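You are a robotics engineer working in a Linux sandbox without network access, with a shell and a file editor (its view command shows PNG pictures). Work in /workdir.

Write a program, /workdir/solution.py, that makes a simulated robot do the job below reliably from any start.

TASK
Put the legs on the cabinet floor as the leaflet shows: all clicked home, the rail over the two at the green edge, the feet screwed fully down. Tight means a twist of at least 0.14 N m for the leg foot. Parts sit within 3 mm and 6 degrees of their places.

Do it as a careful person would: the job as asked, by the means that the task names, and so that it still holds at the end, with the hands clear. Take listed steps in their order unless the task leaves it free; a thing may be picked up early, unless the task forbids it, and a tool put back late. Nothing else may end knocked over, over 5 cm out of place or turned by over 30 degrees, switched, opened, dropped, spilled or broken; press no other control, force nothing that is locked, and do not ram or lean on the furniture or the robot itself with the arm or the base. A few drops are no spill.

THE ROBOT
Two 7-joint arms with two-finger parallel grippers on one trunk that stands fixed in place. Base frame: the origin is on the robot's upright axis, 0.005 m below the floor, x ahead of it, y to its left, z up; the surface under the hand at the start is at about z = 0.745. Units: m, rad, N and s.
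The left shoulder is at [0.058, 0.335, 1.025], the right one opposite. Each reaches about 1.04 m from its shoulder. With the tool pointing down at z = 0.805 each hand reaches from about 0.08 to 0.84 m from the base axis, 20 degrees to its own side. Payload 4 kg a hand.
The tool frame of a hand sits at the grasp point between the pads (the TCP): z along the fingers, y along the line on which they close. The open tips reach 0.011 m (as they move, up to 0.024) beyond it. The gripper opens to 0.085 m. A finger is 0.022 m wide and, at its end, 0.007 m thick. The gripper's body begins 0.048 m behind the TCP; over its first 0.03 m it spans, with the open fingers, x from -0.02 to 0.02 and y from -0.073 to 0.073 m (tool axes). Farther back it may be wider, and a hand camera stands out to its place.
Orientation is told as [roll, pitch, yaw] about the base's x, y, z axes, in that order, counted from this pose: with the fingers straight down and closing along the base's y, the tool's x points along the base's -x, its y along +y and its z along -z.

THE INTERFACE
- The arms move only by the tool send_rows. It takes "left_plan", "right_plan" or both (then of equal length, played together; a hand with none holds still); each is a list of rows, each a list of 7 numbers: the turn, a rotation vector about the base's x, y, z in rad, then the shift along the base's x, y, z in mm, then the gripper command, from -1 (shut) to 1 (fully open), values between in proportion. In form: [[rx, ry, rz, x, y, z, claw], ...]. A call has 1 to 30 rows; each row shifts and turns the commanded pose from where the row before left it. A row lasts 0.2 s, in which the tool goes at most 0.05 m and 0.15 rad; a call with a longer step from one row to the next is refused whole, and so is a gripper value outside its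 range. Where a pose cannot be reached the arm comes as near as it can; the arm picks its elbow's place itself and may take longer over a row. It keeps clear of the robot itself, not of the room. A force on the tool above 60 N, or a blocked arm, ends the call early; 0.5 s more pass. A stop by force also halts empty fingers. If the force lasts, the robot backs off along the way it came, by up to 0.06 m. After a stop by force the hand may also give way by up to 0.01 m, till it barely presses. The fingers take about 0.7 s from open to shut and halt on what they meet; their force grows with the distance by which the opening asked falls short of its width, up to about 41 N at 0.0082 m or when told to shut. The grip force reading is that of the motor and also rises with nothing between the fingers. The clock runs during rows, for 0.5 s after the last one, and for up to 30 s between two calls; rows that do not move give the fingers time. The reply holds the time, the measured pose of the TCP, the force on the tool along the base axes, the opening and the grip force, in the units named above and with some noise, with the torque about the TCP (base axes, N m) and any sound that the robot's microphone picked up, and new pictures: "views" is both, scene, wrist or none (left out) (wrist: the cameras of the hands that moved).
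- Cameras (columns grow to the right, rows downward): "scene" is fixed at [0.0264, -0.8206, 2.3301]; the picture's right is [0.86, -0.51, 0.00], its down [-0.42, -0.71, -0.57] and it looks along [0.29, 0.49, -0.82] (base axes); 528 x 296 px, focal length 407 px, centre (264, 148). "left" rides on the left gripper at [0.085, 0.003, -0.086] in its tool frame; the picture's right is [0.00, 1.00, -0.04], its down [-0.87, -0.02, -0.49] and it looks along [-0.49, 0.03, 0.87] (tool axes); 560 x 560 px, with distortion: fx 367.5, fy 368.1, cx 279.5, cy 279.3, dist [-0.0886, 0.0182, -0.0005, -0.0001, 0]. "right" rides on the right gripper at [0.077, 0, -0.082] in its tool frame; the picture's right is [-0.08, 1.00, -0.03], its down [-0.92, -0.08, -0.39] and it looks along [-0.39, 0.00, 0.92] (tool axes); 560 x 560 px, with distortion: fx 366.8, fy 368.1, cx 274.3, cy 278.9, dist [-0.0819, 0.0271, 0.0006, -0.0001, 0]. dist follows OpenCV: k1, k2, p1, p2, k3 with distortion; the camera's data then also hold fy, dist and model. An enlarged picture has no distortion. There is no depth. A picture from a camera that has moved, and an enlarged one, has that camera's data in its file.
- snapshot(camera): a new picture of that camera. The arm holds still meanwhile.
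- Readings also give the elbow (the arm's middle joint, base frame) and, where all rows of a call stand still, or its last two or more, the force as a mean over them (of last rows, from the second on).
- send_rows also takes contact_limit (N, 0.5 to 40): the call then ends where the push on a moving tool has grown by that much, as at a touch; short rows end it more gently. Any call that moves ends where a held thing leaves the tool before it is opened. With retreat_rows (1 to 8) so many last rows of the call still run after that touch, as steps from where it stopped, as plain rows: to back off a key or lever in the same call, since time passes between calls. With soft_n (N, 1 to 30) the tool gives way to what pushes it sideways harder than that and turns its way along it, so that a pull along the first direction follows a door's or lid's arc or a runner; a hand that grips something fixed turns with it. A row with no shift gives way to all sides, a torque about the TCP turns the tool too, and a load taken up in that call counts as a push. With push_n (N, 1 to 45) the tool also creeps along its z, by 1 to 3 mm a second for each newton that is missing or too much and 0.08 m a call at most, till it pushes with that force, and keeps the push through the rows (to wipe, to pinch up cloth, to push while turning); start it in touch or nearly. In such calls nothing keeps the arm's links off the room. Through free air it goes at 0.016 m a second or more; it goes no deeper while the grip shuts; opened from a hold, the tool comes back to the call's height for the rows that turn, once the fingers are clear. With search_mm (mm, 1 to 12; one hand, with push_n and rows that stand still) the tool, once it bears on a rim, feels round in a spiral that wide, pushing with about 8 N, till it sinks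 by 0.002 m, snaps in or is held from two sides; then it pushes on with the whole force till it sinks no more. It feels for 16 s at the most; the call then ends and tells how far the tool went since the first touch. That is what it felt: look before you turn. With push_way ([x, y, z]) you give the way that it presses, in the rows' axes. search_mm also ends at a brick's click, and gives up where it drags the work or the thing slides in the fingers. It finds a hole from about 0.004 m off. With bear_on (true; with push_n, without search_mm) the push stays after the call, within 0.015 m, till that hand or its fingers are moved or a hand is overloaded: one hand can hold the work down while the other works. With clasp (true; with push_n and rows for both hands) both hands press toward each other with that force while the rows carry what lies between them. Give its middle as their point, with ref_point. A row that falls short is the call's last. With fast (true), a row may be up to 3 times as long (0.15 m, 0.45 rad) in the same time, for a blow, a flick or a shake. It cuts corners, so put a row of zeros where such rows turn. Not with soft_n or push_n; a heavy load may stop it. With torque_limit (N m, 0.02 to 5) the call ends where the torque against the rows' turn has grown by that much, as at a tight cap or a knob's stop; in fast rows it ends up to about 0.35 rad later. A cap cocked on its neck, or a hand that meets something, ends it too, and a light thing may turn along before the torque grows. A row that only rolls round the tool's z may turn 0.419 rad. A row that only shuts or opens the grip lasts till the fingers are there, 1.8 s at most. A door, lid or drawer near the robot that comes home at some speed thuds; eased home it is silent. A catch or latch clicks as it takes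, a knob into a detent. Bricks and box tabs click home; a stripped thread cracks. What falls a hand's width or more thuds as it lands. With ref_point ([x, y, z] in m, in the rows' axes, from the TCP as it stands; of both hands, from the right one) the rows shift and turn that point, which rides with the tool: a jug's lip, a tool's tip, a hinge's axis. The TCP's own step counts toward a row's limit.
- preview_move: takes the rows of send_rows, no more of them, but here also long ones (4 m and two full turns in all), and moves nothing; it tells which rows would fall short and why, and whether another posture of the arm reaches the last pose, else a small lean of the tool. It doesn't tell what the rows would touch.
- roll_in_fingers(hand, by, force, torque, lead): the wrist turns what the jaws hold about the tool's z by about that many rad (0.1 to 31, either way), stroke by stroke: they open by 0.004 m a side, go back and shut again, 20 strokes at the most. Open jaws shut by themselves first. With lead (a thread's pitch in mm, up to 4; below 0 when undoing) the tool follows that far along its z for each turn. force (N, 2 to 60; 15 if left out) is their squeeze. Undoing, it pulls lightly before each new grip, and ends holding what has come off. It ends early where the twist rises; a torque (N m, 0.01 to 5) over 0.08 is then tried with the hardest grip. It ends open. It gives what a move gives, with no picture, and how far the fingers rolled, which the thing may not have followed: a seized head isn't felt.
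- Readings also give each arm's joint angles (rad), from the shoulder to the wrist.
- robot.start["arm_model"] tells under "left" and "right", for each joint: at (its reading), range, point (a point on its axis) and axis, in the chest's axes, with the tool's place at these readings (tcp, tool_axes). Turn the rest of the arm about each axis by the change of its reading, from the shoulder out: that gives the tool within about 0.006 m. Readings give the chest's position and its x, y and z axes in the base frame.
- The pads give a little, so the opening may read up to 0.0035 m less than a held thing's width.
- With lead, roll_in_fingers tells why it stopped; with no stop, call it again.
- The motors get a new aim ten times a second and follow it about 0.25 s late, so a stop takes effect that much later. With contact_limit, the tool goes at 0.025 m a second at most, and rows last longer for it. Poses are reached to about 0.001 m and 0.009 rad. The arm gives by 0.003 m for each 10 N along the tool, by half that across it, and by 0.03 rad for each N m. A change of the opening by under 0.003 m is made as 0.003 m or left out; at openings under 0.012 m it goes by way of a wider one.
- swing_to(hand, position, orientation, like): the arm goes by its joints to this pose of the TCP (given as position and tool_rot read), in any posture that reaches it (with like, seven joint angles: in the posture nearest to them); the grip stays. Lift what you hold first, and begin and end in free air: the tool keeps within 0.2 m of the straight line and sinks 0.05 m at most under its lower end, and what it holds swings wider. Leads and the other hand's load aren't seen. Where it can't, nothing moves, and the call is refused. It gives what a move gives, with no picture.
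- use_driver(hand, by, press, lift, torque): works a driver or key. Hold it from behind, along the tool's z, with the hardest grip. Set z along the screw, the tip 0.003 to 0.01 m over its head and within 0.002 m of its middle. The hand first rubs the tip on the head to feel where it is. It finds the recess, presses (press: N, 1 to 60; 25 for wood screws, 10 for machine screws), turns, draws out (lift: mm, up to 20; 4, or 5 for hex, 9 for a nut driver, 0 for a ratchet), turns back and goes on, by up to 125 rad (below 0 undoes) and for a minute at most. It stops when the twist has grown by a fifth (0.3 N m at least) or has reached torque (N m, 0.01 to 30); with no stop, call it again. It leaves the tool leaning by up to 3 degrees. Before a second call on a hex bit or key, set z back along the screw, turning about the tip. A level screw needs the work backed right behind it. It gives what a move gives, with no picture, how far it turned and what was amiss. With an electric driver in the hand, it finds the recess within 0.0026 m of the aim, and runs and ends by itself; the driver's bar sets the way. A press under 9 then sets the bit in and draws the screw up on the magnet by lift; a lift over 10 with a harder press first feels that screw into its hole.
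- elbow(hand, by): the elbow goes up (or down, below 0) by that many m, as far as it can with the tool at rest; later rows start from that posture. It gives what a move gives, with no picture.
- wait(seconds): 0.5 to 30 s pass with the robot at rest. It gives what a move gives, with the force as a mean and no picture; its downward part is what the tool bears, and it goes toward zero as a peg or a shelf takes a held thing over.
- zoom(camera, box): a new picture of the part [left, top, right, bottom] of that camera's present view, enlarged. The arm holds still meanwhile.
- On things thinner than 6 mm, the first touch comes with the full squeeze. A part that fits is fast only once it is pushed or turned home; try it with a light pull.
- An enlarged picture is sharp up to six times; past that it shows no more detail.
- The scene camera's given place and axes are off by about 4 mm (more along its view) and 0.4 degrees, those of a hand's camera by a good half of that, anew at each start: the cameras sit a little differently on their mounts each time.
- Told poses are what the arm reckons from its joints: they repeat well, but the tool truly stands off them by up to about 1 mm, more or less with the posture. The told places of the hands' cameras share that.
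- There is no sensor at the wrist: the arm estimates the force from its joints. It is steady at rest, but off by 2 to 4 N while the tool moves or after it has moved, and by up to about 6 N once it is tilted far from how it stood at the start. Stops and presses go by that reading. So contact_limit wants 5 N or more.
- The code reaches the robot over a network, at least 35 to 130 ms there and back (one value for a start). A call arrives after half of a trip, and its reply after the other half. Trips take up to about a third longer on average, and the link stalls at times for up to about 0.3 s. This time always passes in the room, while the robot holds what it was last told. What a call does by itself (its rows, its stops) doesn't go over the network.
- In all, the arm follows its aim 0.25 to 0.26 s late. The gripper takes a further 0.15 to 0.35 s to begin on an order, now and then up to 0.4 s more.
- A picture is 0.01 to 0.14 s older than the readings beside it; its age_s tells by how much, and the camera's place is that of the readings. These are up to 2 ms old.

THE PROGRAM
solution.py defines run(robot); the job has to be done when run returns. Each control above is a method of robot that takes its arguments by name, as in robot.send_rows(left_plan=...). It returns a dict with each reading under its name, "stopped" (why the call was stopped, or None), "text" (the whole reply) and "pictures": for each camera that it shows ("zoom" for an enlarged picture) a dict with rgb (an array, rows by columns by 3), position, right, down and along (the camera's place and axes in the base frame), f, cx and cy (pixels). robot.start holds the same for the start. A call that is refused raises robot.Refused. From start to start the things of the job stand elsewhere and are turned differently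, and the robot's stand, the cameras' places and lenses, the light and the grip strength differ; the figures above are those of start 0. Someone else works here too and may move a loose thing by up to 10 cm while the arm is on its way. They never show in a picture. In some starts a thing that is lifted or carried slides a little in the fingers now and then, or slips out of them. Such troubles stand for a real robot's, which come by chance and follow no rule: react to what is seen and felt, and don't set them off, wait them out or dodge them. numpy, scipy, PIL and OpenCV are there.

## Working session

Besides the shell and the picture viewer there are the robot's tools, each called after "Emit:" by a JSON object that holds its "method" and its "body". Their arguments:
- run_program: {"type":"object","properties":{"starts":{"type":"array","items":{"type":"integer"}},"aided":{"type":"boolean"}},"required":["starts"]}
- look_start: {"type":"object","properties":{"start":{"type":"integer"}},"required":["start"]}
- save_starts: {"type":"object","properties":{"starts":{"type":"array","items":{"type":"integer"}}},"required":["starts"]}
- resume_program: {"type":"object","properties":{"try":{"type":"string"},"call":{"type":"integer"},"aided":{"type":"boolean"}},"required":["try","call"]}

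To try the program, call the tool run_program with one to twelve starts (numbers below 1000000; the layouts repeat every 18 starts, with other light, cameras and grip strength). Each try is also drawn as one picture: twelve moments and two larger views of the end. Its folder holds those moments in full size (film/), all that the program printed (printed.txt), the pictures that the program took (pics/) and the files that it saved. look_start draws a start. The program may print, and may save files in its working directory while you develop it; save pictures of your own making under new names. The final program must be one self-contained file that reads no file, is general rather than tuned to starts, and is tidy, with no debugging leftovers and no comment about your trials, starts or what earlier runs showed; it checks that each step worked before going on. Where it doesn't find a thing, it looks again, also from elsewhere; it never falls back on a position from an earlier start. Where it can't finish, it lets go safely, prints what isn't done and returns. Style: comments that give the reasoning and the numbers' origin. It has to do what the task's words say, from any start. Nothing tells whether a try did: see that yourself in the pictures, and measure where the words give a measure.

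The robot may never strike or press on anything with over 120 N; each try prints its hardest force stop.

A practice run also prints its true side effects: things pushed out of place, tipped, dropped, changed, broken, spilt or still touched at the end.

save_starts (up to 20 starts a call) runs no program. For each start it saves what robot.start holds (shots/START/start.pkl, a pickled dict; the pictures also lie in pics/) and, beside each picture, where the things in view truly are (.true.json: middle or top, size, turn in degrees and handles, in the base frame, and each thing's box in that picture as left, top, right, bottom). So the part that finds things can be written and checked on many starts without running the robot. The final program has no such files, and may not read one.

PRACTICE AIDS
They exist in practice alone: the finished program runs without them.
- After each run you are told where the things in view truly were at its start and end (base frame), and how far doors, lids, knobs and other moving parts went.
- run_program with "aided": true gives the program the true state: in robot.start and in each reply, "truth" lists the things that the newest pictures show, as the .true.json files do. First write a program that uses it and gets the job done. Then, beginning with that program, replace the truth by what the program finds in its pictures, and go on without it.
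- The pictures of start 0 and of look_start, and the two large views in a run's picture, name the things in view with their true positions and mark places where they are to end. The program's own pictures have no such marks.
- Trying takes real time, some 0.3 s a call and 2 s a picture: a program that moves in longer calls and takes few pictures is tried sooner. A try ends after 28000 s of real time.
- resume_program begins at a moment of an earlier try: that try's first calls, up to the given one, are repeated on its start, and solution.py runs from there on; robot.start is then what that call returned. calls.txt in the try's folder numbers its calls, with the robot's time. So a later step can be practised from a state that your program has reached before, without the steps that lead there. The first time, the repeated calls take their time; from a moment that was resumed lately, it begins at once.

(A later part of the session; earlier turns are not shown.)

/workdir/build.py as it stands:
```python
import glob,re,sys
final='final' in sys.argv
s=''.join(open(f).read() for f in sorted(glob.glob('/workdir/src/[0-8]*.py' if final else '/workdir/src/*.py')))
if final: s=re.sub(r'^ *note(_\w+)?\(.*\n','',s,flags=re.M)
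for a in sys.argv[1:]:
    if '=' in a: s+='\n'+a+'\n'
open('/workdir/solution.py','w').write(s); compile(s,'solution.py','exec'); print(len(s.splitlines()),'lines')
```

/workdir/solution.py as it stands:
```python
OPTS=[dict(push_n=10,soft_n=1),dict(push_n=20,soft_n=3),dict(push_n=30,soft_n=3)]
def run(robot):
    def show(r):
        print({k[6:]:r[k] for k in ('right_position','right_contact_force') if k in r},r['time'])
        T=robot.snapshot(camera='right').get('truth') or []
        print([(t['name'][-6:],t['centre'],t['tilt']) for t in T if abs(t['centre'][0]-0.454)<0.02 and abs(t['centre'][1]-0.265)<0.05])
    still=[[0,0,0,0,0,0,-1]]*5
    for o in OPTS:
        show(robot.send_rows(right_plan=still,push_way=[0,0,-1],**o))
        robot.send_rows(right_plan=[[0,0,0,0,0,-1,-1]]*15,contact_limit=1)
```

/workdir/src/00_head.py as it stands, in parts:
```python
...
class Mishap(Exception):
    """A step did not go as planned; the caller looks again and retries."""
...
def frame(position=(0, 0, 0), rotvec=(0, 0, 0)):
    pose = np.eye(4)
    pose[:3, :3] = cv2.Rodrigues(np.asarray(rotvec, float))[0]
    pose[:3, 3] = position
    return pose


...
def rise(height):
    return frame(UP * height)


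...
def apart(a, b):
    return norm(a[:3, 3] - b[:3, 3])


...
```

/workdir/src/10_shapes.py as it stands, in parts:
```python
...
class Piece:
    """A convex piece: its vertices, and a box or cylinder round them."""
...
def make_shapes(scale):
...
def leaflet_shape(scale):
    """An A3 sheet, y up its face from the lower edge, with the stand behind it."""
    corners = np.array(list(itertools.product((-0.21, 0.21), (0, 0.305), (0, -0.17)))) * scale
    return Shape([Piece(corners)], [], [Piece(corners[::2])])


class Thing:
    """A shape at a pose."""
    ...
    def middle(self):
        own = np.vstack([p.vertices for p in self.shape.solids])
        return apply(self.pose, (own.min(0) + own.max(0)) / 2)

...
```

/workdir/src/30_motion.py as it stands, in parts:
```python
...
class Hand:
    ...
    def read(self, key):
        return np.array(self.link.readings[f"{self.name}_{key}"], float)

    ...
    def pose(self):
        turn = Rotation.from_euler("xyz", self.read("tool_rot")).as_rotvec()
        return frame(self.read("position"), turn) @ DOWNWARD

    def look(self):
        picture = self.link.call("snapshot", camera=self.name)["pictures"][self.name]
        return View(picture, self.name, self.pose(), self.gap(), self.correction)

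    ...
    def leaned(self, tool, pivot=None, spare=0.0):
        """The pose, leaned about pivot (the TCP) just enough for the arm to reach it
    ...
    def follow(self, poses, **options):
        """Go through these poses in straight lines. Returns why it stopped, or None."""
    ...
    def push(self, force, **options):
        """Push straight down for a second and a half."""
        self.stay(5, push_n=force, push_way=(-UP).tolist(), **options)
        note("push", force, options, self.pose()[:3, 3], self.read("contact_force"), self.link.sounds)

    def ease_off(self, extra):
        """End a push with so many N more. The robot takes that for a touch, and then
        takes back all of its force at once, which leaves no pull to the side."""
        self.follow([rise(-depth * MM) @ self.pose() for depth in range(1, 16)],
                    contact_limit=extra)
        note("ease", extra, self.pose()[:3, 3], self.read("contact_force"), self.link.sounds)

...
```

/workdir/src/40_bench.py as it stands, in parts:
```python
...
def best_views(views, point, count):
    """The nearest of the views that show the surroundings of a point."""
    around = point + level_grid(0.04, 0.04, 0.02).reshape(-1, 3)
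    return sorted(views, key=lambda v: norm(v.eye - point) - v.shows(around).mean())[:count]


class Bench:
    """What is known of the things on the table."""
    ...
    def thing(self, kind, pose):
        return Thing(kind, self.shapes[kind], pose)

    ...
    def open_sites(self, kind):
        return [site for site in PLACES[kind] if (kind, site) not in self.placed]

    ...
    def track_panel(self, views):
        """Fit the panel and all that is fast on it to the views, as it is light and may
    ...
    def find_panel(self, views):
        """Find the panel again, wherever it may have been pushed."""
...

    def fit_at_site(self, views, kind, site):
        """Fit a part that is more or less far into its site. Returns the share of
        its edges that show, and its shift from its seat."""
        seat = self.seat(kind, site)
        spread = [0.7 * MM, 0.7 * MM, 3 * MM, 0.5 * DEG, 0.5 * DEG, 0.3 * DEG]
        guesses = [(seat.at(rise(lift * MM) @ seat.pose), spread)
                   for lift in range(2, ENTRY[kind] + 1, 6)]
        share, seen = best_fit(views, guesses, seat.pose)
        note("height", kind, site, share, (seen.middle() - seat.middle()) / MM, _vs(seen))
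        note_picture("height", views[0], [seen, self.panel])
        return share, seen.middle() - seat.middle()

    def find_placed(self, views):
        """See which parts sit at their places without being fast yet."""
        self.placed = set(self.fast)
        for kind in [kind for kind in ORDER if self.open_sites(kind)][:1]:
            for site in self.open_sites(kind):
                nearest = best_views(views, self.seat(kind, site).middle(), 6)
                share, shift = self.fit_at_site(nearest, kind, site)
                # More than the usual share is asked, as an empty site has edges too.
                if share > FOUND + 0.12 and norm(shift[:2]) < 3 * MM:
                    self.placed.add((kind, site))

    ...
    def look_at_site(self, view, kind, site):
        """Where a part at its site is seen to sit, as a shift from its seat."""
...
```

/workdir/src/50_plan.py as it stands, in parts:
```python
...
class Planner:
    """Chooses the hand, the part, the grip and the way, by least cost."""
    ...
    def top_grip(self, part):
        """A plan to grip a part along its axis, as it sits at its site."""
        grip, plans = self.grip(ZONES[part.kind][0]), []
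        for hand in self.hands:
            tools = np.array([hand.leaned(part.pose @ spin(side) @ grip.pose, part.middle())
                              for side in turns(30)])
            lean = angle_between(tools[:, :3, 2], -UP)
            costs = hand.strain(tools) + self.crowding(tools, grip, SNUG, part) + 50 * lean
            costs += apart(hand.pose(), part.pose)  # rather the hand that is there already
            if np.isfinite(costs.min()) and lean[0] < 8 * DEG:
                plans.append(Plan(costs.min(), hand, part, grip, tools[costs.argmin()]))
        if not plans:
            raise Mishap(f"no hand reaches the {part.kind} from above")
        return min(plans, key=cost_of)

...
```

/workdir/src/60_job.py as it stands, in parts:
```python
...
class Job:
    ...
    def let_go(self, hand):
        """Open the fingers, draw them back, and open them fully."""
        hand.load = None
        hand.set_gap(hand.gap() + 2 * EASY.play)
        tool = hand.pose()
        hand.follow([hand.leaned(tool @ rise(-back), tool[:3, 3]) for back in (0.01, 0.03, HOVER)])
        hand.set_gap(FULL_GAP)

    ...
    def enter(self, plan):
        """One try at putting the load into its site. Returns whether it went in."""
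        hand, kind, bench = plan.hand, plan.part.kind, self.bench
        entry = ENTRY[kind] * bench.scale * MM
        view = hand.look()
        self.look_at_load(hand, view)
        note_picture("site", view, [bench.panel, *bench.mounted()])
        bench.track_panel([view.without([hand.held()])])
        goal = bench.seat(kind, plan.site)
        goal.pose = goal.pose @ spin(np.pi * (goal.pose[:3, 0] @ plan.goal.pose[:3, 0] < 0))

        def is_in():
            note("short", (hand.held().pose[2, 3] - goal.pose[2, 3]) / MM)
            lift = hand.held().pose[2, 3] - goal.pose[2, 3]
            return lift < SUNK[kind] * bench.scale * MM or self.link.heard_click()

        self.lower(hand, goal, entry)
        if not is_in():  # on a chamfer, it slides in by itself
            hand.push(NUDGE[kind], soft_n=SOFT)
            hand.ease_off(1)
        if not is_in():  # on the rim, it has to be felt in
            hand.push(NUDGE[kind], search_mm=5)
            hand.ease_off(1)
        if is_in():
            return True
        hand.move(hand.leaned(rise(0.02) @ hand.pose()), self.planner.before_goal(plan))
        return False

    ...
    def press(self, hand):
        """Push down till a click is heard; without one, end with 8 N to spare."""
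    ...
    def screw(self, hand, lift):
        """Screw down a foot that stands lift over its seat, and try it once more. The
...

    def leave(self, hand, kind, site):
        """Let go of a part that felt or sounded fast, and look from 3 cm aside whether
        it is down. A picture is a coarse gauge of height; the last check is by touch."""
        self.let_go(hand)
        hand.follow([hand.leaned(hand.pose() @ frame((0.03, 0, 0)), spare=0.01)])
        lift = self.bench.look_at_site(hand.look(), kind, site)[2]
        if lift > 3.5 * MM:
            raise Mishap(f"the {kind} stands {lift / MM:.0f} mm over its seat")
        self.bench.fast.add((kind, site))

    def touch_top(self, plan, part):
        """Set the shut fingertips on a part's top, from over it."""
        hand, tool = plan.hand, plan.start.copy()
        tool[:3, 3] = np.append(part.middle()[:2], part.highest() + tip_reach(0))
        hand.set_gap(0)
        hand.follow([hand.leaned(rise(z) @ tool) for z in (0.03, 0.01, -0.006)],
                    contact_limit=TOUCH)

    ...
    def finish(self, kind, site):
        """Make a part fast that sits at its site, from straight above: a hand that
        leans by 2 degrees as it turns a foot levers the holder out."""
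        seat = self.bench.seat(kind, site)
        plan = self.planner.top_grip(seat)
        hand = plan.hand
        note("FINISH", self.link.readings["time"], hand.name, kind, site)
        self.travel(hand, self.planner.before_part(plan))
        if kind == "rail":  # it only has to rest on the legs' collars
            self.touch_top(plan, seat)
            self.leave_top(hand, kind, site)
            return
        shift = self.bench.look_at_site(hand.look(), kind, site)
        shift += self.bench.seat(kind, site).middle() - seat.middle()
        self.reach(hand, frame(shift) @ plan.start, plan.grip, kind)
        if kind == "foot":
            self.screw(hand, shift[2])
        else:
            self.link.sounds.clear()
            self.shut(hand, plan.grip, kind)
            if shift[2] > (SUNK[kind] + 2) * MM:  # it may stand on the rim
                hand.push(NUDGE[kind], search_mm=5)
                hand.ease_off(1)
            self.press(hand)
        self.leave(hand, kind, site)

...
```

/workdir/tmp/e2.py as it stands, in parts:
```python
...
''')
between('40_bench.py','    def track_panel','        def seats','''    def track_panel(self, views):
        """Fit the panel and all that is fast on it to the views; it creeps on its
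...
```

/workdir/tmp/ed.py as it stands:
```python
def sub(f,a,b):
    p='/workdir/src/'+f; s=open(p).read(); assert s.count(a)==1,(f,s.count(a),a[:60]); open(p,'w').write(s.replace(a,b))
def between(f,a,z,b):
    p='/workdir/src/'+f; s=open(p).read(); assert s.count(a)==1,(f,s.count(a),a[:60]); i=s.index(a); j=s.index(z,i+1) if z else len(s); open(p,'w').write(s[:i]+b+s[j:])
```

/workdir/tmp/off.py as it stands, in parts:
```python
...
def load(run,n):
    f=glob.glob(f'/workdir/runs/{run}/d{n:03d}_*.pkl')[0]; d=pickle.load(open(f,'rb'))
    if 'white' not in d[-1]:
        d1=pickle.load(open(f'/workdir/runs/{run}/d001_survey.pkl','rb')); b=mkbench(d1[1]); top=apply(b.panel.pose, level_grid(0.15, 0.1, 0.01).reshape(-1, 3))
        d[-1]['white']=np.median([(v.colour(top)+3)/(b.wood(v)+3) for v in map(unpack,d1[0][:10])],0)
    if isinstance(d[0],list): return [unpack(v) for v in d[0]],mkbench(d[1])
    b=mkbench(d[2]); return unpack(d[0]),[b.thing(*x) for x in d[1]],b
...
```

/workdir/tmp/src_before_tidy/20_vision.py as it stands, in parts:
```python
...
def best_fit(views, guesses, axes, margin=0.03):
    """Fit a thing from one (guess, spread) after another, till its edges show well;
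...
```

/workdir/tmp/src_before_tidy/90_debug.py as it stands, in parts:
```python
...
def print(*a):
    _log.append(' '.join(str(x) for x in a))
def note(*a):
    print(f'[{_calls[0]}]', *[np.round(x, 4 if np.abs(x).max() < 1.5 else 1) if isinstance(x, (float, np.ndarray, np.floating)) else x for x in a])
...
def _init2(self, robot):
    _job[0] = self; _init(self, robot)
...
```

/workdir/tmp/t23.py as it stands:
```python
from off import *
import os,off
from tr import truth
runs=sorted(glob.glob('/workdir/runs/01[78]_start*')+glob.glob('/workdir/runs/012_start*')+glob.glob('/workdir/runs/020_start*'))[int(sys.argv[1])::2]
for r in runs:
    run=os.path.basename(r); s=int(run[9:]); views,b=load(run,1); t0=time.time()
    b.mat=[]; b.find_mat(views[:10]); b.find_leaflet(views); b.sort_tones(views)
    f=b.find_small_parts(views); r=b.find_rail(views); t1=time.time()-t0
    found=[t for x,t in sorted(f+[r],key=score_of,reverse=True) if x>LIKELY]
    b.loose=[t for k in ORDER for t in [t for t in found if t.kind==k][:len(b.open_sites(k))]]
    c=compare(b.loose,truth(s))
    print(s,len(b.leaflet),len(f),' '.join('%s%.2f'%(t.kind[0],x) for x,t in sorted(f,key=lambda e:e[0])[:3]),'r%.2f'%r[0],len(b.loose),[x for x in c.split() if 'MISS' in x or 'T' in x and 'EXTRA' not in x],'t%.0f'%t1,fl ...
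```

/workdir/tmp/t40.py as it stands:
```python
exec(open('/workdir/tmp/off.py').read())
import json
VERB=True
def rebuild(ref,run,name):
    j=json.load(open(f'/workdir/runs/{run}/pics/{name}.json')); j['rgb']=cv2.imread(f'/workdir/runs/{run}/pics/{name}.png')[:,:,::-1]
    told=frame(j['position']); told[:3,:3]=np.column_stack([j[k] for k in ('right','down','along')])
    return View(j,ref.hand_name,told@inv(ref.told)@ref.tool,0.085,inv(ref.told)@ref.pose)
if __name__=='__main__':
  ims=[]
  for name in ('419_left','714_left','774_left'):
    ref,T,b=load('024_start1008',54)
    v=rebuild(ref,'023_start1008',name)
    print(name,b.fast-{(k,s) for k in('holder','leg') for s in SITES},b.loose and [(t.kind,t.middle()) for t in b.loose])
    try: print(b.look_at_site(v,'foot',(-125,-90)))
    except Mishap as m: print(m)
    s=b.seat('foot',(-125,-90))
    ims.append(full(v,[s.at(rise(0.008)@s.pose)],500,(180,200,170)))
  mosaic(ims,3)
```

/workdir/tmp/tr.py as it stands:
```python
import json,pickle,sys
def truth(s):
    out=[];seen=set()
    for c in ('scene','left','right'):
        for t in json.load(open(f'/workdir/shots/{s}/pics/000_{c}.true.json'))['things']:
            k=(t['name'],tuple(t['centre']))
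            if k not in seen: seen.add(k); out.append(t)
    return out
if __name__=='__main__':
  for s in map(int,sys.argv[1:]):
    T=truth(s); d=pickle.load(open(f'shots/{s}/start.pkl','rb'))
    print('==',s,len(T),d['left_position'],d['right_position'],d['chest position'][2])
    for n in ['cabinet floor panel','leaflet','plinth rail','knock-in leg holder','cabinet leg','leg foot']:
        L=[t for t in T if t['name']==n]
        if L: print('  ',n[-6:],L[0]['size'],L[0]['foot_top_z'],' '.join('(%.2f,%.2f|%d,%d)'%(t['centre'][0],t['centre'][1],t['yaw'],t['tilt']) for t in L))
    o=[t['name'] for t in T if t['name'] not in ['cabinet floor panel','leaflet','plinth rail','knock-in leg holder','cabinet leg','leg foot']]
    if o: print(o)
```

Emit:
{"method": "resume_program", "body": {"try": "023_start1008", "call": 361, "aided": true}}

```text
start 1008: the program ran to its end; ended at 772 s after 9 calls; force stops 0; side effects: legs foot3 is still touched; picture: runs/027_start1008/film.png
truly, at the start (base frame, m): plinth rail middle [0.587, -0.36, 0.755], turned 177.0 degrees; knock-in leg holder middle [0.593, -0.097, 0.761], turned -74.0 degrees; knock-in leg holder middle [0.452, -0.17, 0.761], turned -23.0 degrees; knock-in leg holder middle [0.579, 0.592, 0.761], turned -55.0 degrees; knock-in leg holder middle [0.474, 0.431, 0.761], turned -87.0 degrees; cabinet leg middle [0.746, 0.481, 0.765], turned -178.0 degrees; cabinet leg middle [0.712, -0.068, 0.796], turned -75.0 degrees; cabinet leg middle [0.592, 0.467, 0.765], turned 37.0 degrees; cabinet leg middle [0.834, -0.13, 0.765], turned -23.0 degrees; leg foot middle [0.559, -0.203, 0.761], turned 117.0 degrees; leg foot middle [0.365, 0.441, 0.761], turned -82.0 degrees; leg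 foot middle [0.403, 0.564, 0.761], turned 22.0 degrees; leg foot middle [0.719, -0.197, 0.761], turned -176.0 degrees; cabinet floor panel middle [0.551, 0.15, 0.755], turned -86.0 degrees; leaflet middle [0.864, 0.192, 0.872], turned -81.0 degrees
truly, at the end (base frame, m): plinth rail middle [0.463, 0.144, 0.839], turned -86.0 degrees; knock-in leg holder middle [0.648, 0.035, 0.771], turned -86.0 degrees; knock-in leg holder middle [0.629, 0.28, 0.772], turned -86.0 degrees; knock-in leg holder middle [0.453, 0.266, 0.771], turned -86.0 degrees; cabinet leg middle [0.472, 0.022, 0.82], turned -53.0 degrees; cabinet leg middle [0.629, 0.28, 0.82], turned 157.0 degrees; cabinet leg middle [0.648, 0.035, 0.82], turned 164.0 degrees; cabinet leg middle [0.453, 0.266, 0.82], turned -41.0 degrees; leg foot middle [0.559, -0.203, 0.761], turned 117.0 degrees; leg foot middle [0.365, 0.441, 0.761], turned -82.0 degrees; leg foot middle [0.629, 0.281, 0.869], turned -69.0 degrees; leg foot middle [0.454, 0.266, 0.876], turned -143.0 degrees; cabinet floor panel middle [0.551, 0.15, 0.755], turned -86.0 degrees; leaflet middle [0.864, 0.192, 0.872], turned -81.0 degrees
{'position': [0.453, 0.2637, 0.8995], 'contact_force': [-0.8, -0.1, -3.6]} 766.3
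[('holder', [0.453, 0.266, 0.771], 0), ('et leg', [0.453, 0.266, 0.82], 0), ('g foot', [0.453, 0.265, 0.876], 0)]
{'position': [0.4536, 0.2646, 0.8992], 'contact_force': [-3.7, -4.1, 18.3]} 768.6
[('holder', [0.453, 0.266, 0.771], 0), ('et leg', [0.454, 0.266, 0.82], 0), ('g foot', [0.454, 0.266, 0.876], 0)]
{'position': [0.4537, 0.2648, 0.8992], 'contact_force': [-4.8, -3.8, 26.9]} 771.3
[('holder', [0.453, 0.266, 0.771], 0), ('et leg', [0.454, 0.266, 0.82], 0), ('g foot', [0.454, 0.266, 0.876], 0)]
```

```bash
cd /workdir && cp tmp/final_v1.py solution.py && for s in 1005 1012; do python3 - $s <<'E'
import sys
C=[l.split() for l in open(f'/workdir/runs/023_start{sys.argv[1]}/calls.txt') if l[0].isdigit()]
sn=[i for i,c in enumerate(C) if c[3]=='snapshot']
last=-100
for k,i in enumerate(sn[:-8]):
    if sn[k+8]-i<=24 and sn[k+1]-i<=3 and i>110:
        if i-last>20: print(sys.argv[1],' '.join('%s:%s%.1f'%(C[j][0],{'send_rows':'','snapshot':'PIC','swing_to':'sw','wait':'w','roll_in_fingers':'roll'}[C[j][3]],float(C[j][1])-float(C[j-1][1])) for j in range(i-28,i+1)))
        last=i
E
done; grep -h -B6 "fingers missed" runs/0[12]*/log.txt | cut -c1-160 | tail -30
```

```text
1005 95:3.7 96:PIC0.1 97:1.1 98:0.7 99:1.3 100:1.6 101:0.9 102:1.2 103:1.3 104:1.3 105:1.5 106:PIC0.0 107:5.0 108:sw1.8 109:4.1 110:0.7 111:PIC0.1 112:1.7 113:3.3 114:0.8 115:1.7 116:1.2 117:1.9 118:2.7 119:4.1 120:sw1.1 121:6.5 122:1.9 123:PIC0.1
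1012 239:5.1 240:sw0.8 241:3.5 242:PIC0.2 243:1.4 244:3.4 245:0.8 246:1.3 247:6.7 248:0.7 249:0.8 250:PIC0.1 251:2.1 252:0.8 253:1.4 254:1.5 255:0.8 256:19.0 257:1.1 258:1.3 259:1.3 260:1.4 261:3.2 262:PIC0.0 263:4.7 264:sw1.7 265:6.6 266:2.1 267:PIC0.1
1012 421:0.8 422:PIC0.1 423:1.4 424:0.8 425:3.0 426:1.1 427:1.4 428:1.5 429:2.4 430:1.8 431:3.4 432:1.1 433:1.3 434:1.4 435:3.8 436:PIC0.0 437:1.4 438:3.4 439:0.8 440:1.5 441:1.2 442:1.2 443:1.8 444:3.5 445:sw1.4 446:6.7 447:2.3 448:0.7 449:PIC0.1
[194] look again holder 0.9547 0.8197 [-0.4002  0.5673  0.    ] 0.1077
      pic 020_again
[196] grasp None [-0.1661 -0.1491  0.3302]
[197] settle [ 0.1661  0.1491 -0.3302] [-0.1252 -0.2874  0.4173] [ 0.0661  0.1491 -0.3302] [ 0.2351  0.2152 -0.1431]
[198] gap 0.0 0.0453 [-0.2 -1.2 -0.2]
Looking again, because the fingers missed the holder.
--
[276] residual [ 1.3312  1.0368 -0.4872]
[278] look again holder 0.9323 0.7087 [-0.5994 -0.9518 -0.    ] -1.6
      pic 028_again
[280] grasp None [ 0.1219 -0.3588 -0.0952]
[281] settle [-0.1219  0.3588  0.0952] [-0.1284 -0.0459 -0.1389] [-0.1219  0.1588 -0.2048] [-0.1055  0.0071  0.3767]
[282] gap 0.0637 0.073 [-1.3 -1.6  4.6]
Looking again, because the fingers missed the holder.
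--
[158] PLAN 277.3 left holder [0.8039 0.3901 0.7629] slant 15.0 to (125, -90) cost -12.2
[160] look again holder 0.7984 [-0.2549  0.5303  0.    ] 0.468
      pic 018_again
[162] grasp [-0.2507 -0.0181 -1.0138]
[163] settle [0.2507 0.0181 1.0138] [-0.0904  0.0648  0.3248] [-0.2493  0.1181 -0.1862] [-0.1297  0.2192  0.2949]
[164] gap 0.0 0.0431 [-1.3  2.   0.6]
Looking again, because the fingers missed the holder.
--
[388] PLAN 923.5 right foot [ 0.4818 -0.3903  0.7634] slant -7.5 to (125, -90) cost -13.9
[392] look again foot 0.8696 [-0.2192 -0.6731  0.    ] 0.1152
      pic 057_again
[394] grasp [-0.1907  0.1214 -0.4618]
[395] settle [ 0.1907 -0.1214  0.4618] [-0.2166  0.2894  0.1195] [-0.1093 -0.1214  0.4618] [-0.2018  0.3447  0.1193]
[396] gap 0.0 0.0574 [ 0.8 -1.1  0.2]
Looking again, because the fingers missed the foot.
```

```bash
cd /workdir/tmp && cat > e90.py <<'E'
from ed import *
sub('60_job', '''        if not is_in():  # on a chamfer, it slides in by itself
            hand.push(NUDGE[kind], soft_n=SOFT)
            hand.ease_off(1)
        if not is_in():  # on the rim, it has to be felt in
            hand.push(NUDGE[kind], search_mm=5)
            hand.ease_off(1)
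''', '''        # From a chamfer it slides in by itself; from the rim it has to be felt in. The
        # wide search comes last, since it levers at the site once the part is in.
        for manner in ({"soft_n": SOFT}, {"search_mm": 2}, {"search_mm": 5}):
            if not is_in():
                hand.push(NUDGE[kind], **manner)
                hand.ease_off(1)
''')
between('60_job', '    def leave(self, hand, kind, site):', '    def touch_top(', '''    def step_back(self, hand):
        """Let go, and take a picture from 3 cm aside."""
        self.let_go(hand)
        hand.follow([hand.leaned(hand.pose() @ frame((0.03, 0, 0)), spare=0.01)])
        return hand.look()

    def leave(self, hand, kind, site):
        """Let go of a part that was pressed home, and look whether it is down.
        A picture is a coarse gauge of height; the last check is by touch."""
        lift = self.bench.look_at_site(self.step_back(hand), kind, site)[2]
        if lift > 3.5 * MM:
            raise Mishap(f"the {kind} stands {lift / MM:.0f} mm over its seat")
        self.bench.fast.add((kind, site))

''')
sub('60_job', '''            self.screw(hand, shift[2])
        else:''', '''            self.screw(hand, shift[2])
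            self.bench.fast.add((kind, site))
            self.bench.track_panel([self.step_back(hand)])  # the twist may have turned it
        else:''')
sub('60_job', '''                hand.push(NUDGE[kind], search_mm=5)
                hand.ease_off(1)
            self.press(hand)
        self.leave(hand, kind, site)
''', '''                hand.push(NUDGE[kind], search_mm=3)
                hand.ease_off(1)
            self.press(hand)
            self.leave(hand, kind, site)
''')
sub('50_plan', '''            costs += apart(hand.pose(), part.pose)  # rather the hand that is there already
''', '''            costs += apart(hand.pose(), part.pose)  # rather the hand that is there already
            costs += self.whim * self.dice.random(len(tools))
''')
between('40_bench', '    def fit_at_site(', '        note("height"', '''    def fit_at_site(self, views, kind, site):
        """Fit a part that is more or less far into its site. Returns the share of
        its edges that show, and its shift from its seat. A leg may lean by some
        2 degrees, with its foot, if the work on it has levered at its holder."""
        seat = self.seat(kind, site)
        for lean in (0.5 * DEG, 2 * DEG)[:1 + (kind in ROUND)]:
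            aside = lean * SEAT["foot"] * MM
            spread = [aside, aside, 3 * MM, lean, lean, 0.3 * DEG]
            guesses = [(seat.at(rise(lift * MM) @ seat.pose), spread)
                       for lift in range(2, ENTRY[kind] + 1, 6)]
            share, seen = best_fit(views, guesses, seat.pose)
            if share > LIKELY:
                break
''')
sub('40_bench', 'if share > FOUND + 0.12 and norm(shift[:2]) < 3 * MM:', 'if share > FOUND + 0.12 and norm(shift[:2]) < (6 if kind in ROUND else 3) * MM:')
E
cat ed.py; python3 e90.py && cd .. && python3 tmp/t40.py && cat tmp/t23.py
```

```text
def sub(f,a,b):
    p='/workdir/src/'+f; s=open(p).read(); assert s.count(a)==1,(f,s.count(a),a[:60]); open(p,'w').write(s.replace(a,b))
def between(f,a,z,b):
    p='/workdir/src/'+f; s=open(p).read(); assert s.count(a)==1,(f,s.count(a),a[:60]); i=s.index(a); j=s.index(z,i+1) if z else len(s); open(p,'w').write(s[:i]+b+s[j:])Traceback (most recent call last):
  File "/workdir/tmp/e90.py", line 2, in <module>
    sub('60_job', '''        if not is_in():  # on a chamfer, it slides in by itself
    ~~~^^^^^^^^^^^^^^^^^^^^^^^^^^^^^^^^^^^^^^^^^^^^^^^^^^^^^^^^^^^^^^^^^^^^^^^^^^^^^
                hand.push(NUDGE[kind], soft_n=SOFT)
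                ^^^^^^^^^^^^^^^^^^^^^^^^^^^^^^^^^^^
    ...<9 lines>...
                    hand.ease_off(1)
                    ^^^^^^^^^^^^^^^^
    ''')
    ^^^^
  File "/workdir/tmp/ed.py", line 2, in sub
    p='/workdir/src/'+f; s=open(p).read(); assert s.count(a)==1,(f,s.count(a),a[:60]); open(p,'w').write(s.replace(a,b))
                           ~~~~^^^
FileNotFoundError: [Errno 2] No such file or directory: '/workdir/src/60_job'
```

```bash
cd /workdir/tmp && sed -i -E "s/\('([0-9]{2}_[a-z]+)',/('\1.py',/" e90.py && python3 e90.py && cd .. && python3 tmp/t40.py && cat > tmp/t41.py <<'E'
exec(open('/workdir/tmp/off.py').read())
import os
# all recovery surveys: share of each open site, against what is truly there
for f in sorted(glob.glob('/workdir/runs/02[0-4]_start*/d*_survey.pkl')):
    run=f.split('/')[-2]; n=int(os.path.basename(f)[1:4])
    if n==1: continue
    V,b=load(run,n)
    kind=[k for k in ORDER if any((k,s) not in b.fast for s in PLACES[k])]
    if not kind or kind[0] not in ROUND: continue
    key=(run,frozenset(b.fast))
    if key==globals().get('last'): continue
    last=key; kind=kind[0]
    try: b.find_panel(V)
    except Mishap as m: print(run,n,m); continue
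    b.placed=set(b.fast); out=[]
    for site in b.open_sites(kind):
        sh,sf=b.fit_at_site(best_views(V,b.seat(kind,site).middle(),6),kind,site); out.append('%.2f'%sh)
    print(run,n,kind,*out,flush=True)
E
timeout 550 python3 tmp/t41.py
```

```text
419_left {('foot', (-125, 90)), ('rail', (0, -90))} [('foot', array([ 0.56 , -0.203,  0.761])), ('foot', array([0.365, 0.442, 0.761]))]
track panel [0.145 0.021] 0.057 [0.91 0.91 0.91]
height foot (-125, -90) 0.857 [ 1.13  -2.724  8.143] 
[ 0.001 -0.003  0.008]
714_left {('foot', (-125, 90)), ('rail', (0, -90))} [('foot', array([ 0.56 , -0.203,  0.761])), ('foot', array([0.365, 0.442, 0.761]))]
track panel [-0.125  0.248] 0.071 [0.944 0.944 0.944]
height foot (-125, -90) 0.667 [ 0.626 -1.828  7.238] 
[ 0.001 -0.002  0.007]
774_left {('foot', (-125, 90)), ('rail', (0, -90))} [('foot', array([ 0.56 , -0.203,  0.761])), ('foot', array([0.365, 0.442, 0.761]))]
track panel [ 0.4  -0.39] 0.043 [0.905 0.905 0.905]
height foot (-125, -90) 0.619 [ 0.524 -1.713  7.414] 
[ 0.001 -0.002  0.007]
020_start22 41 leg 0.40 0.30
020_start23 33 leg 0.39 0.36 0.35
020_start23 50 leg 0.38
020_start23 67 foot 0.25 0.22 0.21 0.23
020_start23 87 foot 0.18
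020_start24 48 leg 0.39
020_start24 71 foot 0.28 0.23
020_start24 83 foot 0.25
020_start25 34 leg 0.40 0.38 0.42
020_start25 53 leg 0.38
020_start25 72 foot 0.32 0.30 0.21
020_start25 90 foot 0.66
020_start26 34 leg 0.38 0.39 0.33
020_start27 32 leg 0.37 0.35 0.35 0.37
020_start29 41 leg 0.35 0.34
020_start29 60 foot 0.18 0.22 0.20 0.19
021_start30 34 leg 0.39 0.37 0.35
021_start30 63 foot 0.25 0.19 0.14 0.18
021_start31 27 leg 0.35 0.35 0.27 0.30
021_start31 43 leg 0.36 0.33
021_start32 33 leg 0.40 0.39
021_start32 55 foot 0.23 0.21 0.19
021_start33 38 leg 0.42 0.39
021_start33 57 foot 0.22 0.21 0.19 0.15
021_start33 79 foot 0.17
021_start34 34 leg 0.35 0.33 0.34 0.38
021_start34 76 foot 0.26 0.24
021_start35 81 foot 0.22 0.21
021_start35 91 foot 0.24
021_start36 34 leg 0.39 0.38 0.38 0.39
021_start36 70 foot 0.27 0.26 0.17
021_start36 84 foot 0.27
021_start37 29 leg 0.36 0.38 0.30 0.32
021_start37 57 leg 0.34
022_start39 51 foot 0.30 0.24 0.18
022_start43 23 leg 0.35 0.36 0.32 0.36
022_start46 58 foot 0.28 0.25
022_start48 41 leg 0.36
024_start1005 66 foot 0.76
024_start1012 33 leg 0.39 0.35
```

```bash
cd /workdir && python3 build.py && cat > tmp/mkdriver.py <<'E'
exec(open('/workdir/tmp/off.py').read())
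import base64
run,n=sys.argv[1],int(sys.argv[2])
V,_=load(run,1)
C={v.hand_name:inv(v.told)@v.pose for v in V}
d=pickle.load(open(glob.glob(f'/workdir/runs/{run}/d{n:03d}_*.pkl')[0],'rb'))[-1]; d.pop('truth')
blob=base64.b64encode(pickle.dumps((C,d))).decode()
open('/workdir/solution.py','a').write(f'''
import base64
def _init3(self, robot):
    _init2(self, robot)
    C,d=pickle.loads(base64.b64decode("{blob}"))
    b=Bench.__new__(Bench); b.__dict__.update(d); b.shapes=make_shapes(b.scale); b.panel=b.thing('panel',d['panel'])
    b.loose=[b.thing(*x) for x in d['loose']]; b.leaflet=[Thing('leaflet',leaflet_shape(s),p) for s,p in d['leaflet']]
    b.mat=[Thing('mat',Shape([Piece(v)],[],[]),np.eye(4)) for v in d['mat']]
    for h in self.hands: h.correction=C[h.name]
    self.bench=b; self.planner=Planner(b,self.hands)
Job.__init__=_init3
''')
E
python3 tmp/mkdriver.py 024_start1008 54
```

```text
1988 lines
```

Emit:
{"method": "resume_program", "body": {"try": "023_start1008", "call": 368, "aided": true}}

```text
start 1008: the program ran to its end; ended at 1301 s after 122 calls; force stops 0; side effects: none; picture: runs/028_start1008/film.png
truly, at the start (base frame, m): plinth rail middle [0.587, -0.36, 0.755], turned 177.0 degrees; knock-in leg holder middle [0.593, -0.097, 0.761], turned -74.0 degrees; knock-in leg holder middle [0.452, -0.17, 0.761], turned -23.0 degrees; knock-in leg holder middle [0.579, 0.592, 0.761], turned -55.0 degrees; knock-in leg holder middle [0.474, 0.431, 0.761], turned -87.0 degrees; cabinet leg middle [0.746, 0.481, 0.765], turned -178.0 degrees; cabinet leg middle [0.712, -0.068, 0.796], turned -75.0 degrees; cabinet leg middle [0.592, 0.467, 0.765], turned 37.0 degrees; cabinet leg middle [0.834, -0.13, 0.765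], turned -23.0 degrees; leg foot middle [0.559, -0.203, 0.761], turned 117.0 degrees; leg foot middle [0.365, 0.441, 0.761], turned -82.0 degrees; leg foot middle [0.403, 0.564, 0.761], turned 22.0 degrees; leg foot middle [0.719, -0.197, 0.761], turned -176.0 degrees; cabinet floor panel middle [0.551, 0.15, 0.755], turned -86.0 degrees; leaflet middle [0.864, 0.192, 0.872], turned -81.0 degrees
truly, at the end (base frame, m): plinth rail middle [0.462, 0.144, 0.839], turned -87.0 degrees; knock-in leg holder middle [0.643, 0.031, 0.771], turned -87.0 degrees; knock-in leg holder middle [0.467, 0.023, 0.771], turned -87.0 degrees; knock-in leg holder middle [0.631, 0.276, 0.771], turned -87.0 degrees; knock-in leg holder middle [0.455, 0.267, 0.771], turned -87.0 degrees; cabinet leg middle [0.467, 0.023, 0.82], turned -54.0 degrees; cabinet leg middle [0.631, 0.276, 0.82], turned 155.0 degrees; cabinet leg middle [0.643, 0.031, 0.82], turned 162.0 degrees; cabinet leg middle [0.455, 0.267, 0.82], turned -43.0 degrees; leg foot middle [0.643, 0.031, 0.868], turned 81.0 degrees; leg foot middle [0.467, 0.023, 0.868], turned 169.0 degrees; leg foot middle [0.631, 0.276, 0.868], turned -71.0 degrees; leg foot middle [0.455, 0.267, 0.868], turned 162.0 degrees
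All parts are home and the feet are tight. cpu 9
```

```bash
cd /workdir && ./lg 028 1008 170 | grep -e height -e screw -e HEARD -e TOP -e FINISH -e 'track p'; python3 -c "
import pickle;print([(t['name'][-6:],t['tilt']) for t in pickle.load(open('runs/028_start1008/end.pkl','rb')) if t.get('tilt')])"
```

```text
[2] FINISH 790.2 left foot (-125, -90)
[6] track panel [-0.239 0.271] 0.082 [0.941 0.941 0.941]
[6] height foot (-125, -90) 0.678 [0.6 -1.9 7.3] ERR [-1.7 1.8 -1.2] tilt 0.4/1
[10] screw 16.8 [0.453 0.265 0.894] [0.23 -0.02 0.07] []
[11] screw the twist at the wrist rose to the torque asked for 2.4 [0.453 0.266 0.893] [-0.05 0.11 0.01] []
[12] screw the twist at the wrist rose to the torque asked for 0.017 [0.454 0.267 0.894 ] [0.27 -0.21 -0.05] []
[17] track panel [-2.1 -1.6] -1.7 [0.782 0.780 0.777]
[25] track panel [0.812 0.200] 0.143 [0.747 0.747 0.745]
[31] FINISH 939.6 left foot (125, 90)
[33] track panel [-0.191 0.271] -0.079 [0.777 0.775 0.776]
[33] height foot (125, 90) 0.819 [0.3 0.1 7.6] ERR [0.1 1.1 0. ] tilt 0.1/0
[37] screw 15.5 [0.642 0.031 0.894] [0.09 0.12 0. ] []
[38] screw the twist at the wrist rose to the torque asked for 3.8 [0.642 0.032 0.895] [0.11 0.06 -0.08] []
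[39] screw the twist at the wrist rose to the torque asked for 0.017 [0.642 0.032 0.895] [0.04 -0.21 -0.14] []
[44] track panel [-0.219 0.034] -0.105 [0.759 0.759 0.763]
[54] track panel [0.218 -0.169] 0.151 [0.853 0.857 0.864]
[60] FINISH 1093.2 left foot (125, -90)
[62] track panel [0.077 -0.376] 0.002 [0.786 0.782 0.786 ]
[62] height foot (125, -90) 0.819 [-0.3 0.2 7.7] ERR [0.4 0. 0.1] tilt 0.0/0
[66] screw 16.2 [0.466 0.022 0.894] [0.03 -0.09 -0.04] []
[67] screw the twist at the wrist rose to the torque asked for 3.4 [0.466 0.023 0.894] [0.02 0.04 -0.05] []
[68] screw the twist at the wrist rose to the torque asked for 0.035 [0.467 0.023 0.895] [0.15 -0.09 0.07] []
[73] track panel [-0.632 -0.163] 0.124 [0.777 0.773 0.772]
[75] track panel [0.537 1.181] -0.176 [0.903 0.903 0.903]
[75] height foot (-125, -90) 0.892 [0.221 -0.533 1.019] ERR [-0.2 1.2 0.4] tilt 0.1/0
[81] TOP left foot (-125, -90) -0.033
[86] track panel [0.194 -0.910] 0.053 [0.773 0.773 0.777 ]
[86] height foot (125, -90) 0.845 [0.524 0.748 0.690] ERR [0.3 0.7 0.1] tilt 0.2/0
[92] TOP left foot (125, -90) -0.133
[97] track panel [-0.192 0.517] -0.059 [0.833 0.831 0.831]
[97] height foot (-125, 90) 0.857 [0.196 0.976 0.975] ERR [0.1 0.9 0.4] tilt 0.2/1
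[103] TOP left foot (-125, 90) -0.033
[108] track panel [0.280 -0.523] -0.037 [0.813 0.811 0.811]
[108] height foot (125, 90) 0.833 [0.1 0.5 1.7] ERR [1.1 -0. 1.1] tilt 0.1/1
[114] TOP left foot (125, 90) 0.066
[]
```

```bash
cd /workdir && for r in runs/01[6-9]_start* runs/02[0124]_start*; do [ -f $r/log.txt ] && python3 - $r <<'E'
import sys,re
L=open(sys.argv[1]+'/log.txt').read().split('\n')
cur='';drop=False;st=''
for l in L:
    if '] PLAN' in l: cur=' '.join(l.split()[3:5])+' z'+re.findall(r'\[.*?\]',l)[1].split()[-1]+' slant '+(re.findall(r'slant (\S+)',l) or [''])[0]; drop=False; st=''
    if 'DROPPED' in l: drop=True
    if 'STOPPED' in l: st=l[:75]
    if 'slipped out' in l and 'Looking' in l and not drop: print(sys.argv[1][5:],'OUT',cur,st)
    m=re.search(r'in hand (\w+) (\S+) \((.*?)\)',l)
    if m and not drop:
        v=[float(x) for x in m.group(3).split()]
        if max(map(abs,v[:3]))>3 or abs(v[4])>5: print(sys.argv[1][5:],'slid',cur,m.group(2),m.group(3))
E
done; cat runs/01[6-9]_start*/log.txt runs/02[0124]_start*/log.txt | grep '\] PLAN' | awk '{print $5}' | sort | uniq -c
```

```text
016_start8 slid left holder z0.7586] slant 0.0 0.75 -3.1 -0.3 6.1 0.2 7.5 0.2
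017_start6 OUT right holder z] slant 7.5 [96] STOPPED stopped in row 13 (right hand): the held thing left the tool; 
017_start6 slid right holder z] slant -7.5 0.88 1.8 -0.3 13.1 -0.0 -0.5 0.1
018_start17 slid left holder z0.7441] slant 142.5 0.35 -6.7 -0.1 12.3 0.1 4.5 -0.2
018_start18 OUT left leg z0.7962] slant 15.0 [244] STOPPED stopped in row 11 (left hand): the held thing left the tool; 
018_start9 slid right leg z0.7918] slant 15.0 1.00 1.2 0.2 7.0 -0.0 -7.8 -0.0
018_start9 slid right leg z0.7918] slant 15.0 0.93 -0.0 0.3 6.7 -0.3 -5.9 -0.7
018_start9 slid right foot z0.7559] slant 22.5 0.90 0.7 -0.2 0.2 0.0 -5.9 0.3
020_start24 slid right holder z0.7749] slant 0.0 0.76 -0.2 1.9 11.0 -1.3 -0.1 1.1
020_start25 slid left foot z0.7584] slant 0.0 0.79 -3.5 0.3 8.1 -0.1 -12.3 -0.2
020_start26 slid right leg z0.7788] slant 45.0 1.00 -5.9 0.4 4.4 -0.1 0.6 -0.9
021_start31 OUT left leg z0.7701] slant 52.5 [244] STOPPED stopped in row 11 (left hand): the held thing left the tool; 
021_start31 slid right leg z0.7698] slant -67.5 0.97 3.0 0.2 0.4 -0.0 -5.1 1.0
021_start33 slid right foot z0.7529] slant -120.0 0.81 -2.4 0.1 3.1 -0.0 8.6 -0.3
021_start35 OUT left holder z0.7552] slant 7.5 [117] STOPPED stopped in row 13 (left hand): the held thing left the tool; 
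021_start35 slid left leg z0.7587] slant -67.5 1.00 -0.0 0.5 0.3 -0.0 -5.8 0.2
021_start37 OUT left leg z] slant 60.0 [311] STOPPED stopped in row 13 (left hand): the held thing left the tool; 
022_start38 slid right holder z0.7654] slant 7.5 0.90 -0.7 0.1 5.6 -0.0 -0.6 0.0
022_start38 slid left leg z0.7688] slant 67.5 0.93 -3.1 0.1 -2.3 0.2 -12.7 1.2
022_start38 slid left leg z0.7688] slant 67.5 0.83 1.9 -0.3 3.1 -0.0 5.1 0.5
022_start43 OUT left leg z0.7604] slant -52.5 [174] STOPPED stopped in row 5 (left hand): the held thing left the tool; t
022_start43 slid right rail z0.7498] slant 0.0 1.00 0.2 -0.2 3.1 0.0 -0.5 -0.1
022_start44 slid right foot z0.7574] slant -7.5 0.76 -0.0 0.3 1.4 -0.3 -5.4 0.1
022_start48 slid right leg z0.7504] slant 105.0 1.00 -0.3 -0.3 -0.9 0.0 -7.6 0.2
024_start1012 OUT left leg z0.7642] slant 60.0 [237] STOPPED stopped in row 7 (left hand): the held thing left the tool; t
024_start1012 OUT left leg z0.7628] slant 67.5 [301] STOPPED stopped in row 5 (left hand): the held thing left the tool; t
024_start1012 slid right leg z0.7628] slant -90.0 0.82 -0.0 -0.2 0.9 0.0 9.3 0.9
    192 foot
    277 holder
    291 leg
     56 rail
```

```bash
cd /workdir && python3 build.py final && python3 tmp/lint.py; diff tmp/final_v1.py solution.py; cp solution.py tmp/final_v2.py
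```

```text
1877 lines
never used run
unknown set()
long []
1130c1130,1131
<         its edges that show, and its shift from its seat."""
---
>         its edges that show, and its shift from its seat. A leg may lean by some
>         2 degrees, with its foot, if the work on it has levered at its holder."""
1132,1135c1133,1140
<         spread = [0.7 * MM, 0.7 * MM, 3 * MM, 0.5 * DEG, 0.5 * DEG, 0.3 * DEG]
<         guesses = [(seat.at(rise(lift * MM) @ seat.pose), spread)
<                    for lift in range(2, ENTRY[kind] + 1, 6)]
<         share, seen = best_fit(views, guesses, seat.pose)
---
>         for lean in (0.5 * DEG, 2 * DEG)[:1 + (kind in ROUND)]:
>             aside = lean * SEAT["foot"] * MM
>             spread = [aside, aside, 3 * MM, lean, lean, 0.3 * DEG]
>             guesses = [(seat.at(rise(lift * MM) @ seat.pose), spread)
>                        for lift in range(2, ENTRY[kind] + 1, 6)]
>             share, seen = best_fit(views, guesses, seat.pose)
>             if share > LIKELY:
>                 break
1146c1151
<                 if share > FOUND + 0.12 and norm(shift[:2]) < 3 * MM:
---
>                 if share > FOUND + 0.12 and norm(shift[:2]) < (6 if kind in ROUND else 3) * MM:
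1288a1294
>             costs += self.whim * self.dice.random(len(tools))
1685,1690c1691,1696
<         if not is_in():  # on a chamfer, it slides in by itself
<             hand.push(NUDGE[kind], soft_n=SOFT)
<             hand.ease_off(1)
<         if not is_in():  # on the rim, it has to be felt in
<             hand.push(NUDGE[kind], search_mm=5)
<             hand.ease_off(1)
---
>         # From a chamfer it slides in by itself; from the rim it has to be felt in. The
>         # wide search comes last, since it levers at the site once the part is in.
>         for manner in ({"soft_n": SOFT}, {"search_mm": 2}, {"search_mm": 5}):
>             if not is_in():
>                 hand.push(NUDGE[kind], **manner)
>                 hand.ease_off(1)
1740,1742c1746,1747
<     def leave(self, hand, kind, site):
<         """Let go of a part that felt or sounded fast, and look from 3 cm aside whether
<         it is down. A picture is a coarse gauge of height; the last check is by touch."""
---
>     def step_back(self, hand):
>         """Let go, and take a picture from 3 cm aside."""
1745c1750,1755
<         lift = self.bench.look_at_site(hand.look(), kind, site)[2]
---
>         return hand.look()
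> 
>     def leave(self, hand, kind, site):
>         """Let go of a part that was pressed home, and look whether it is down.
>         A picture is a coarse gauge of height; the last check is by touch."""
>         lift = self.bench.look_at_site(self.step_back(hand), kind, site)[2]
1781a1792,1793
>             self.bench.fast.add((kind, site))
>             self.bench.track_panel([self.step_back(hand)])  # the twist may have turned it
1786c1798
<                 hand.push(NUDGE[kind], search_mm=5)
---
>                 hand.push(NUDGE[kind], search_mm=3)
1789c1801
<         self.leave(hand, kind, site)
---
>             self.leave(hand, kind, site)
```

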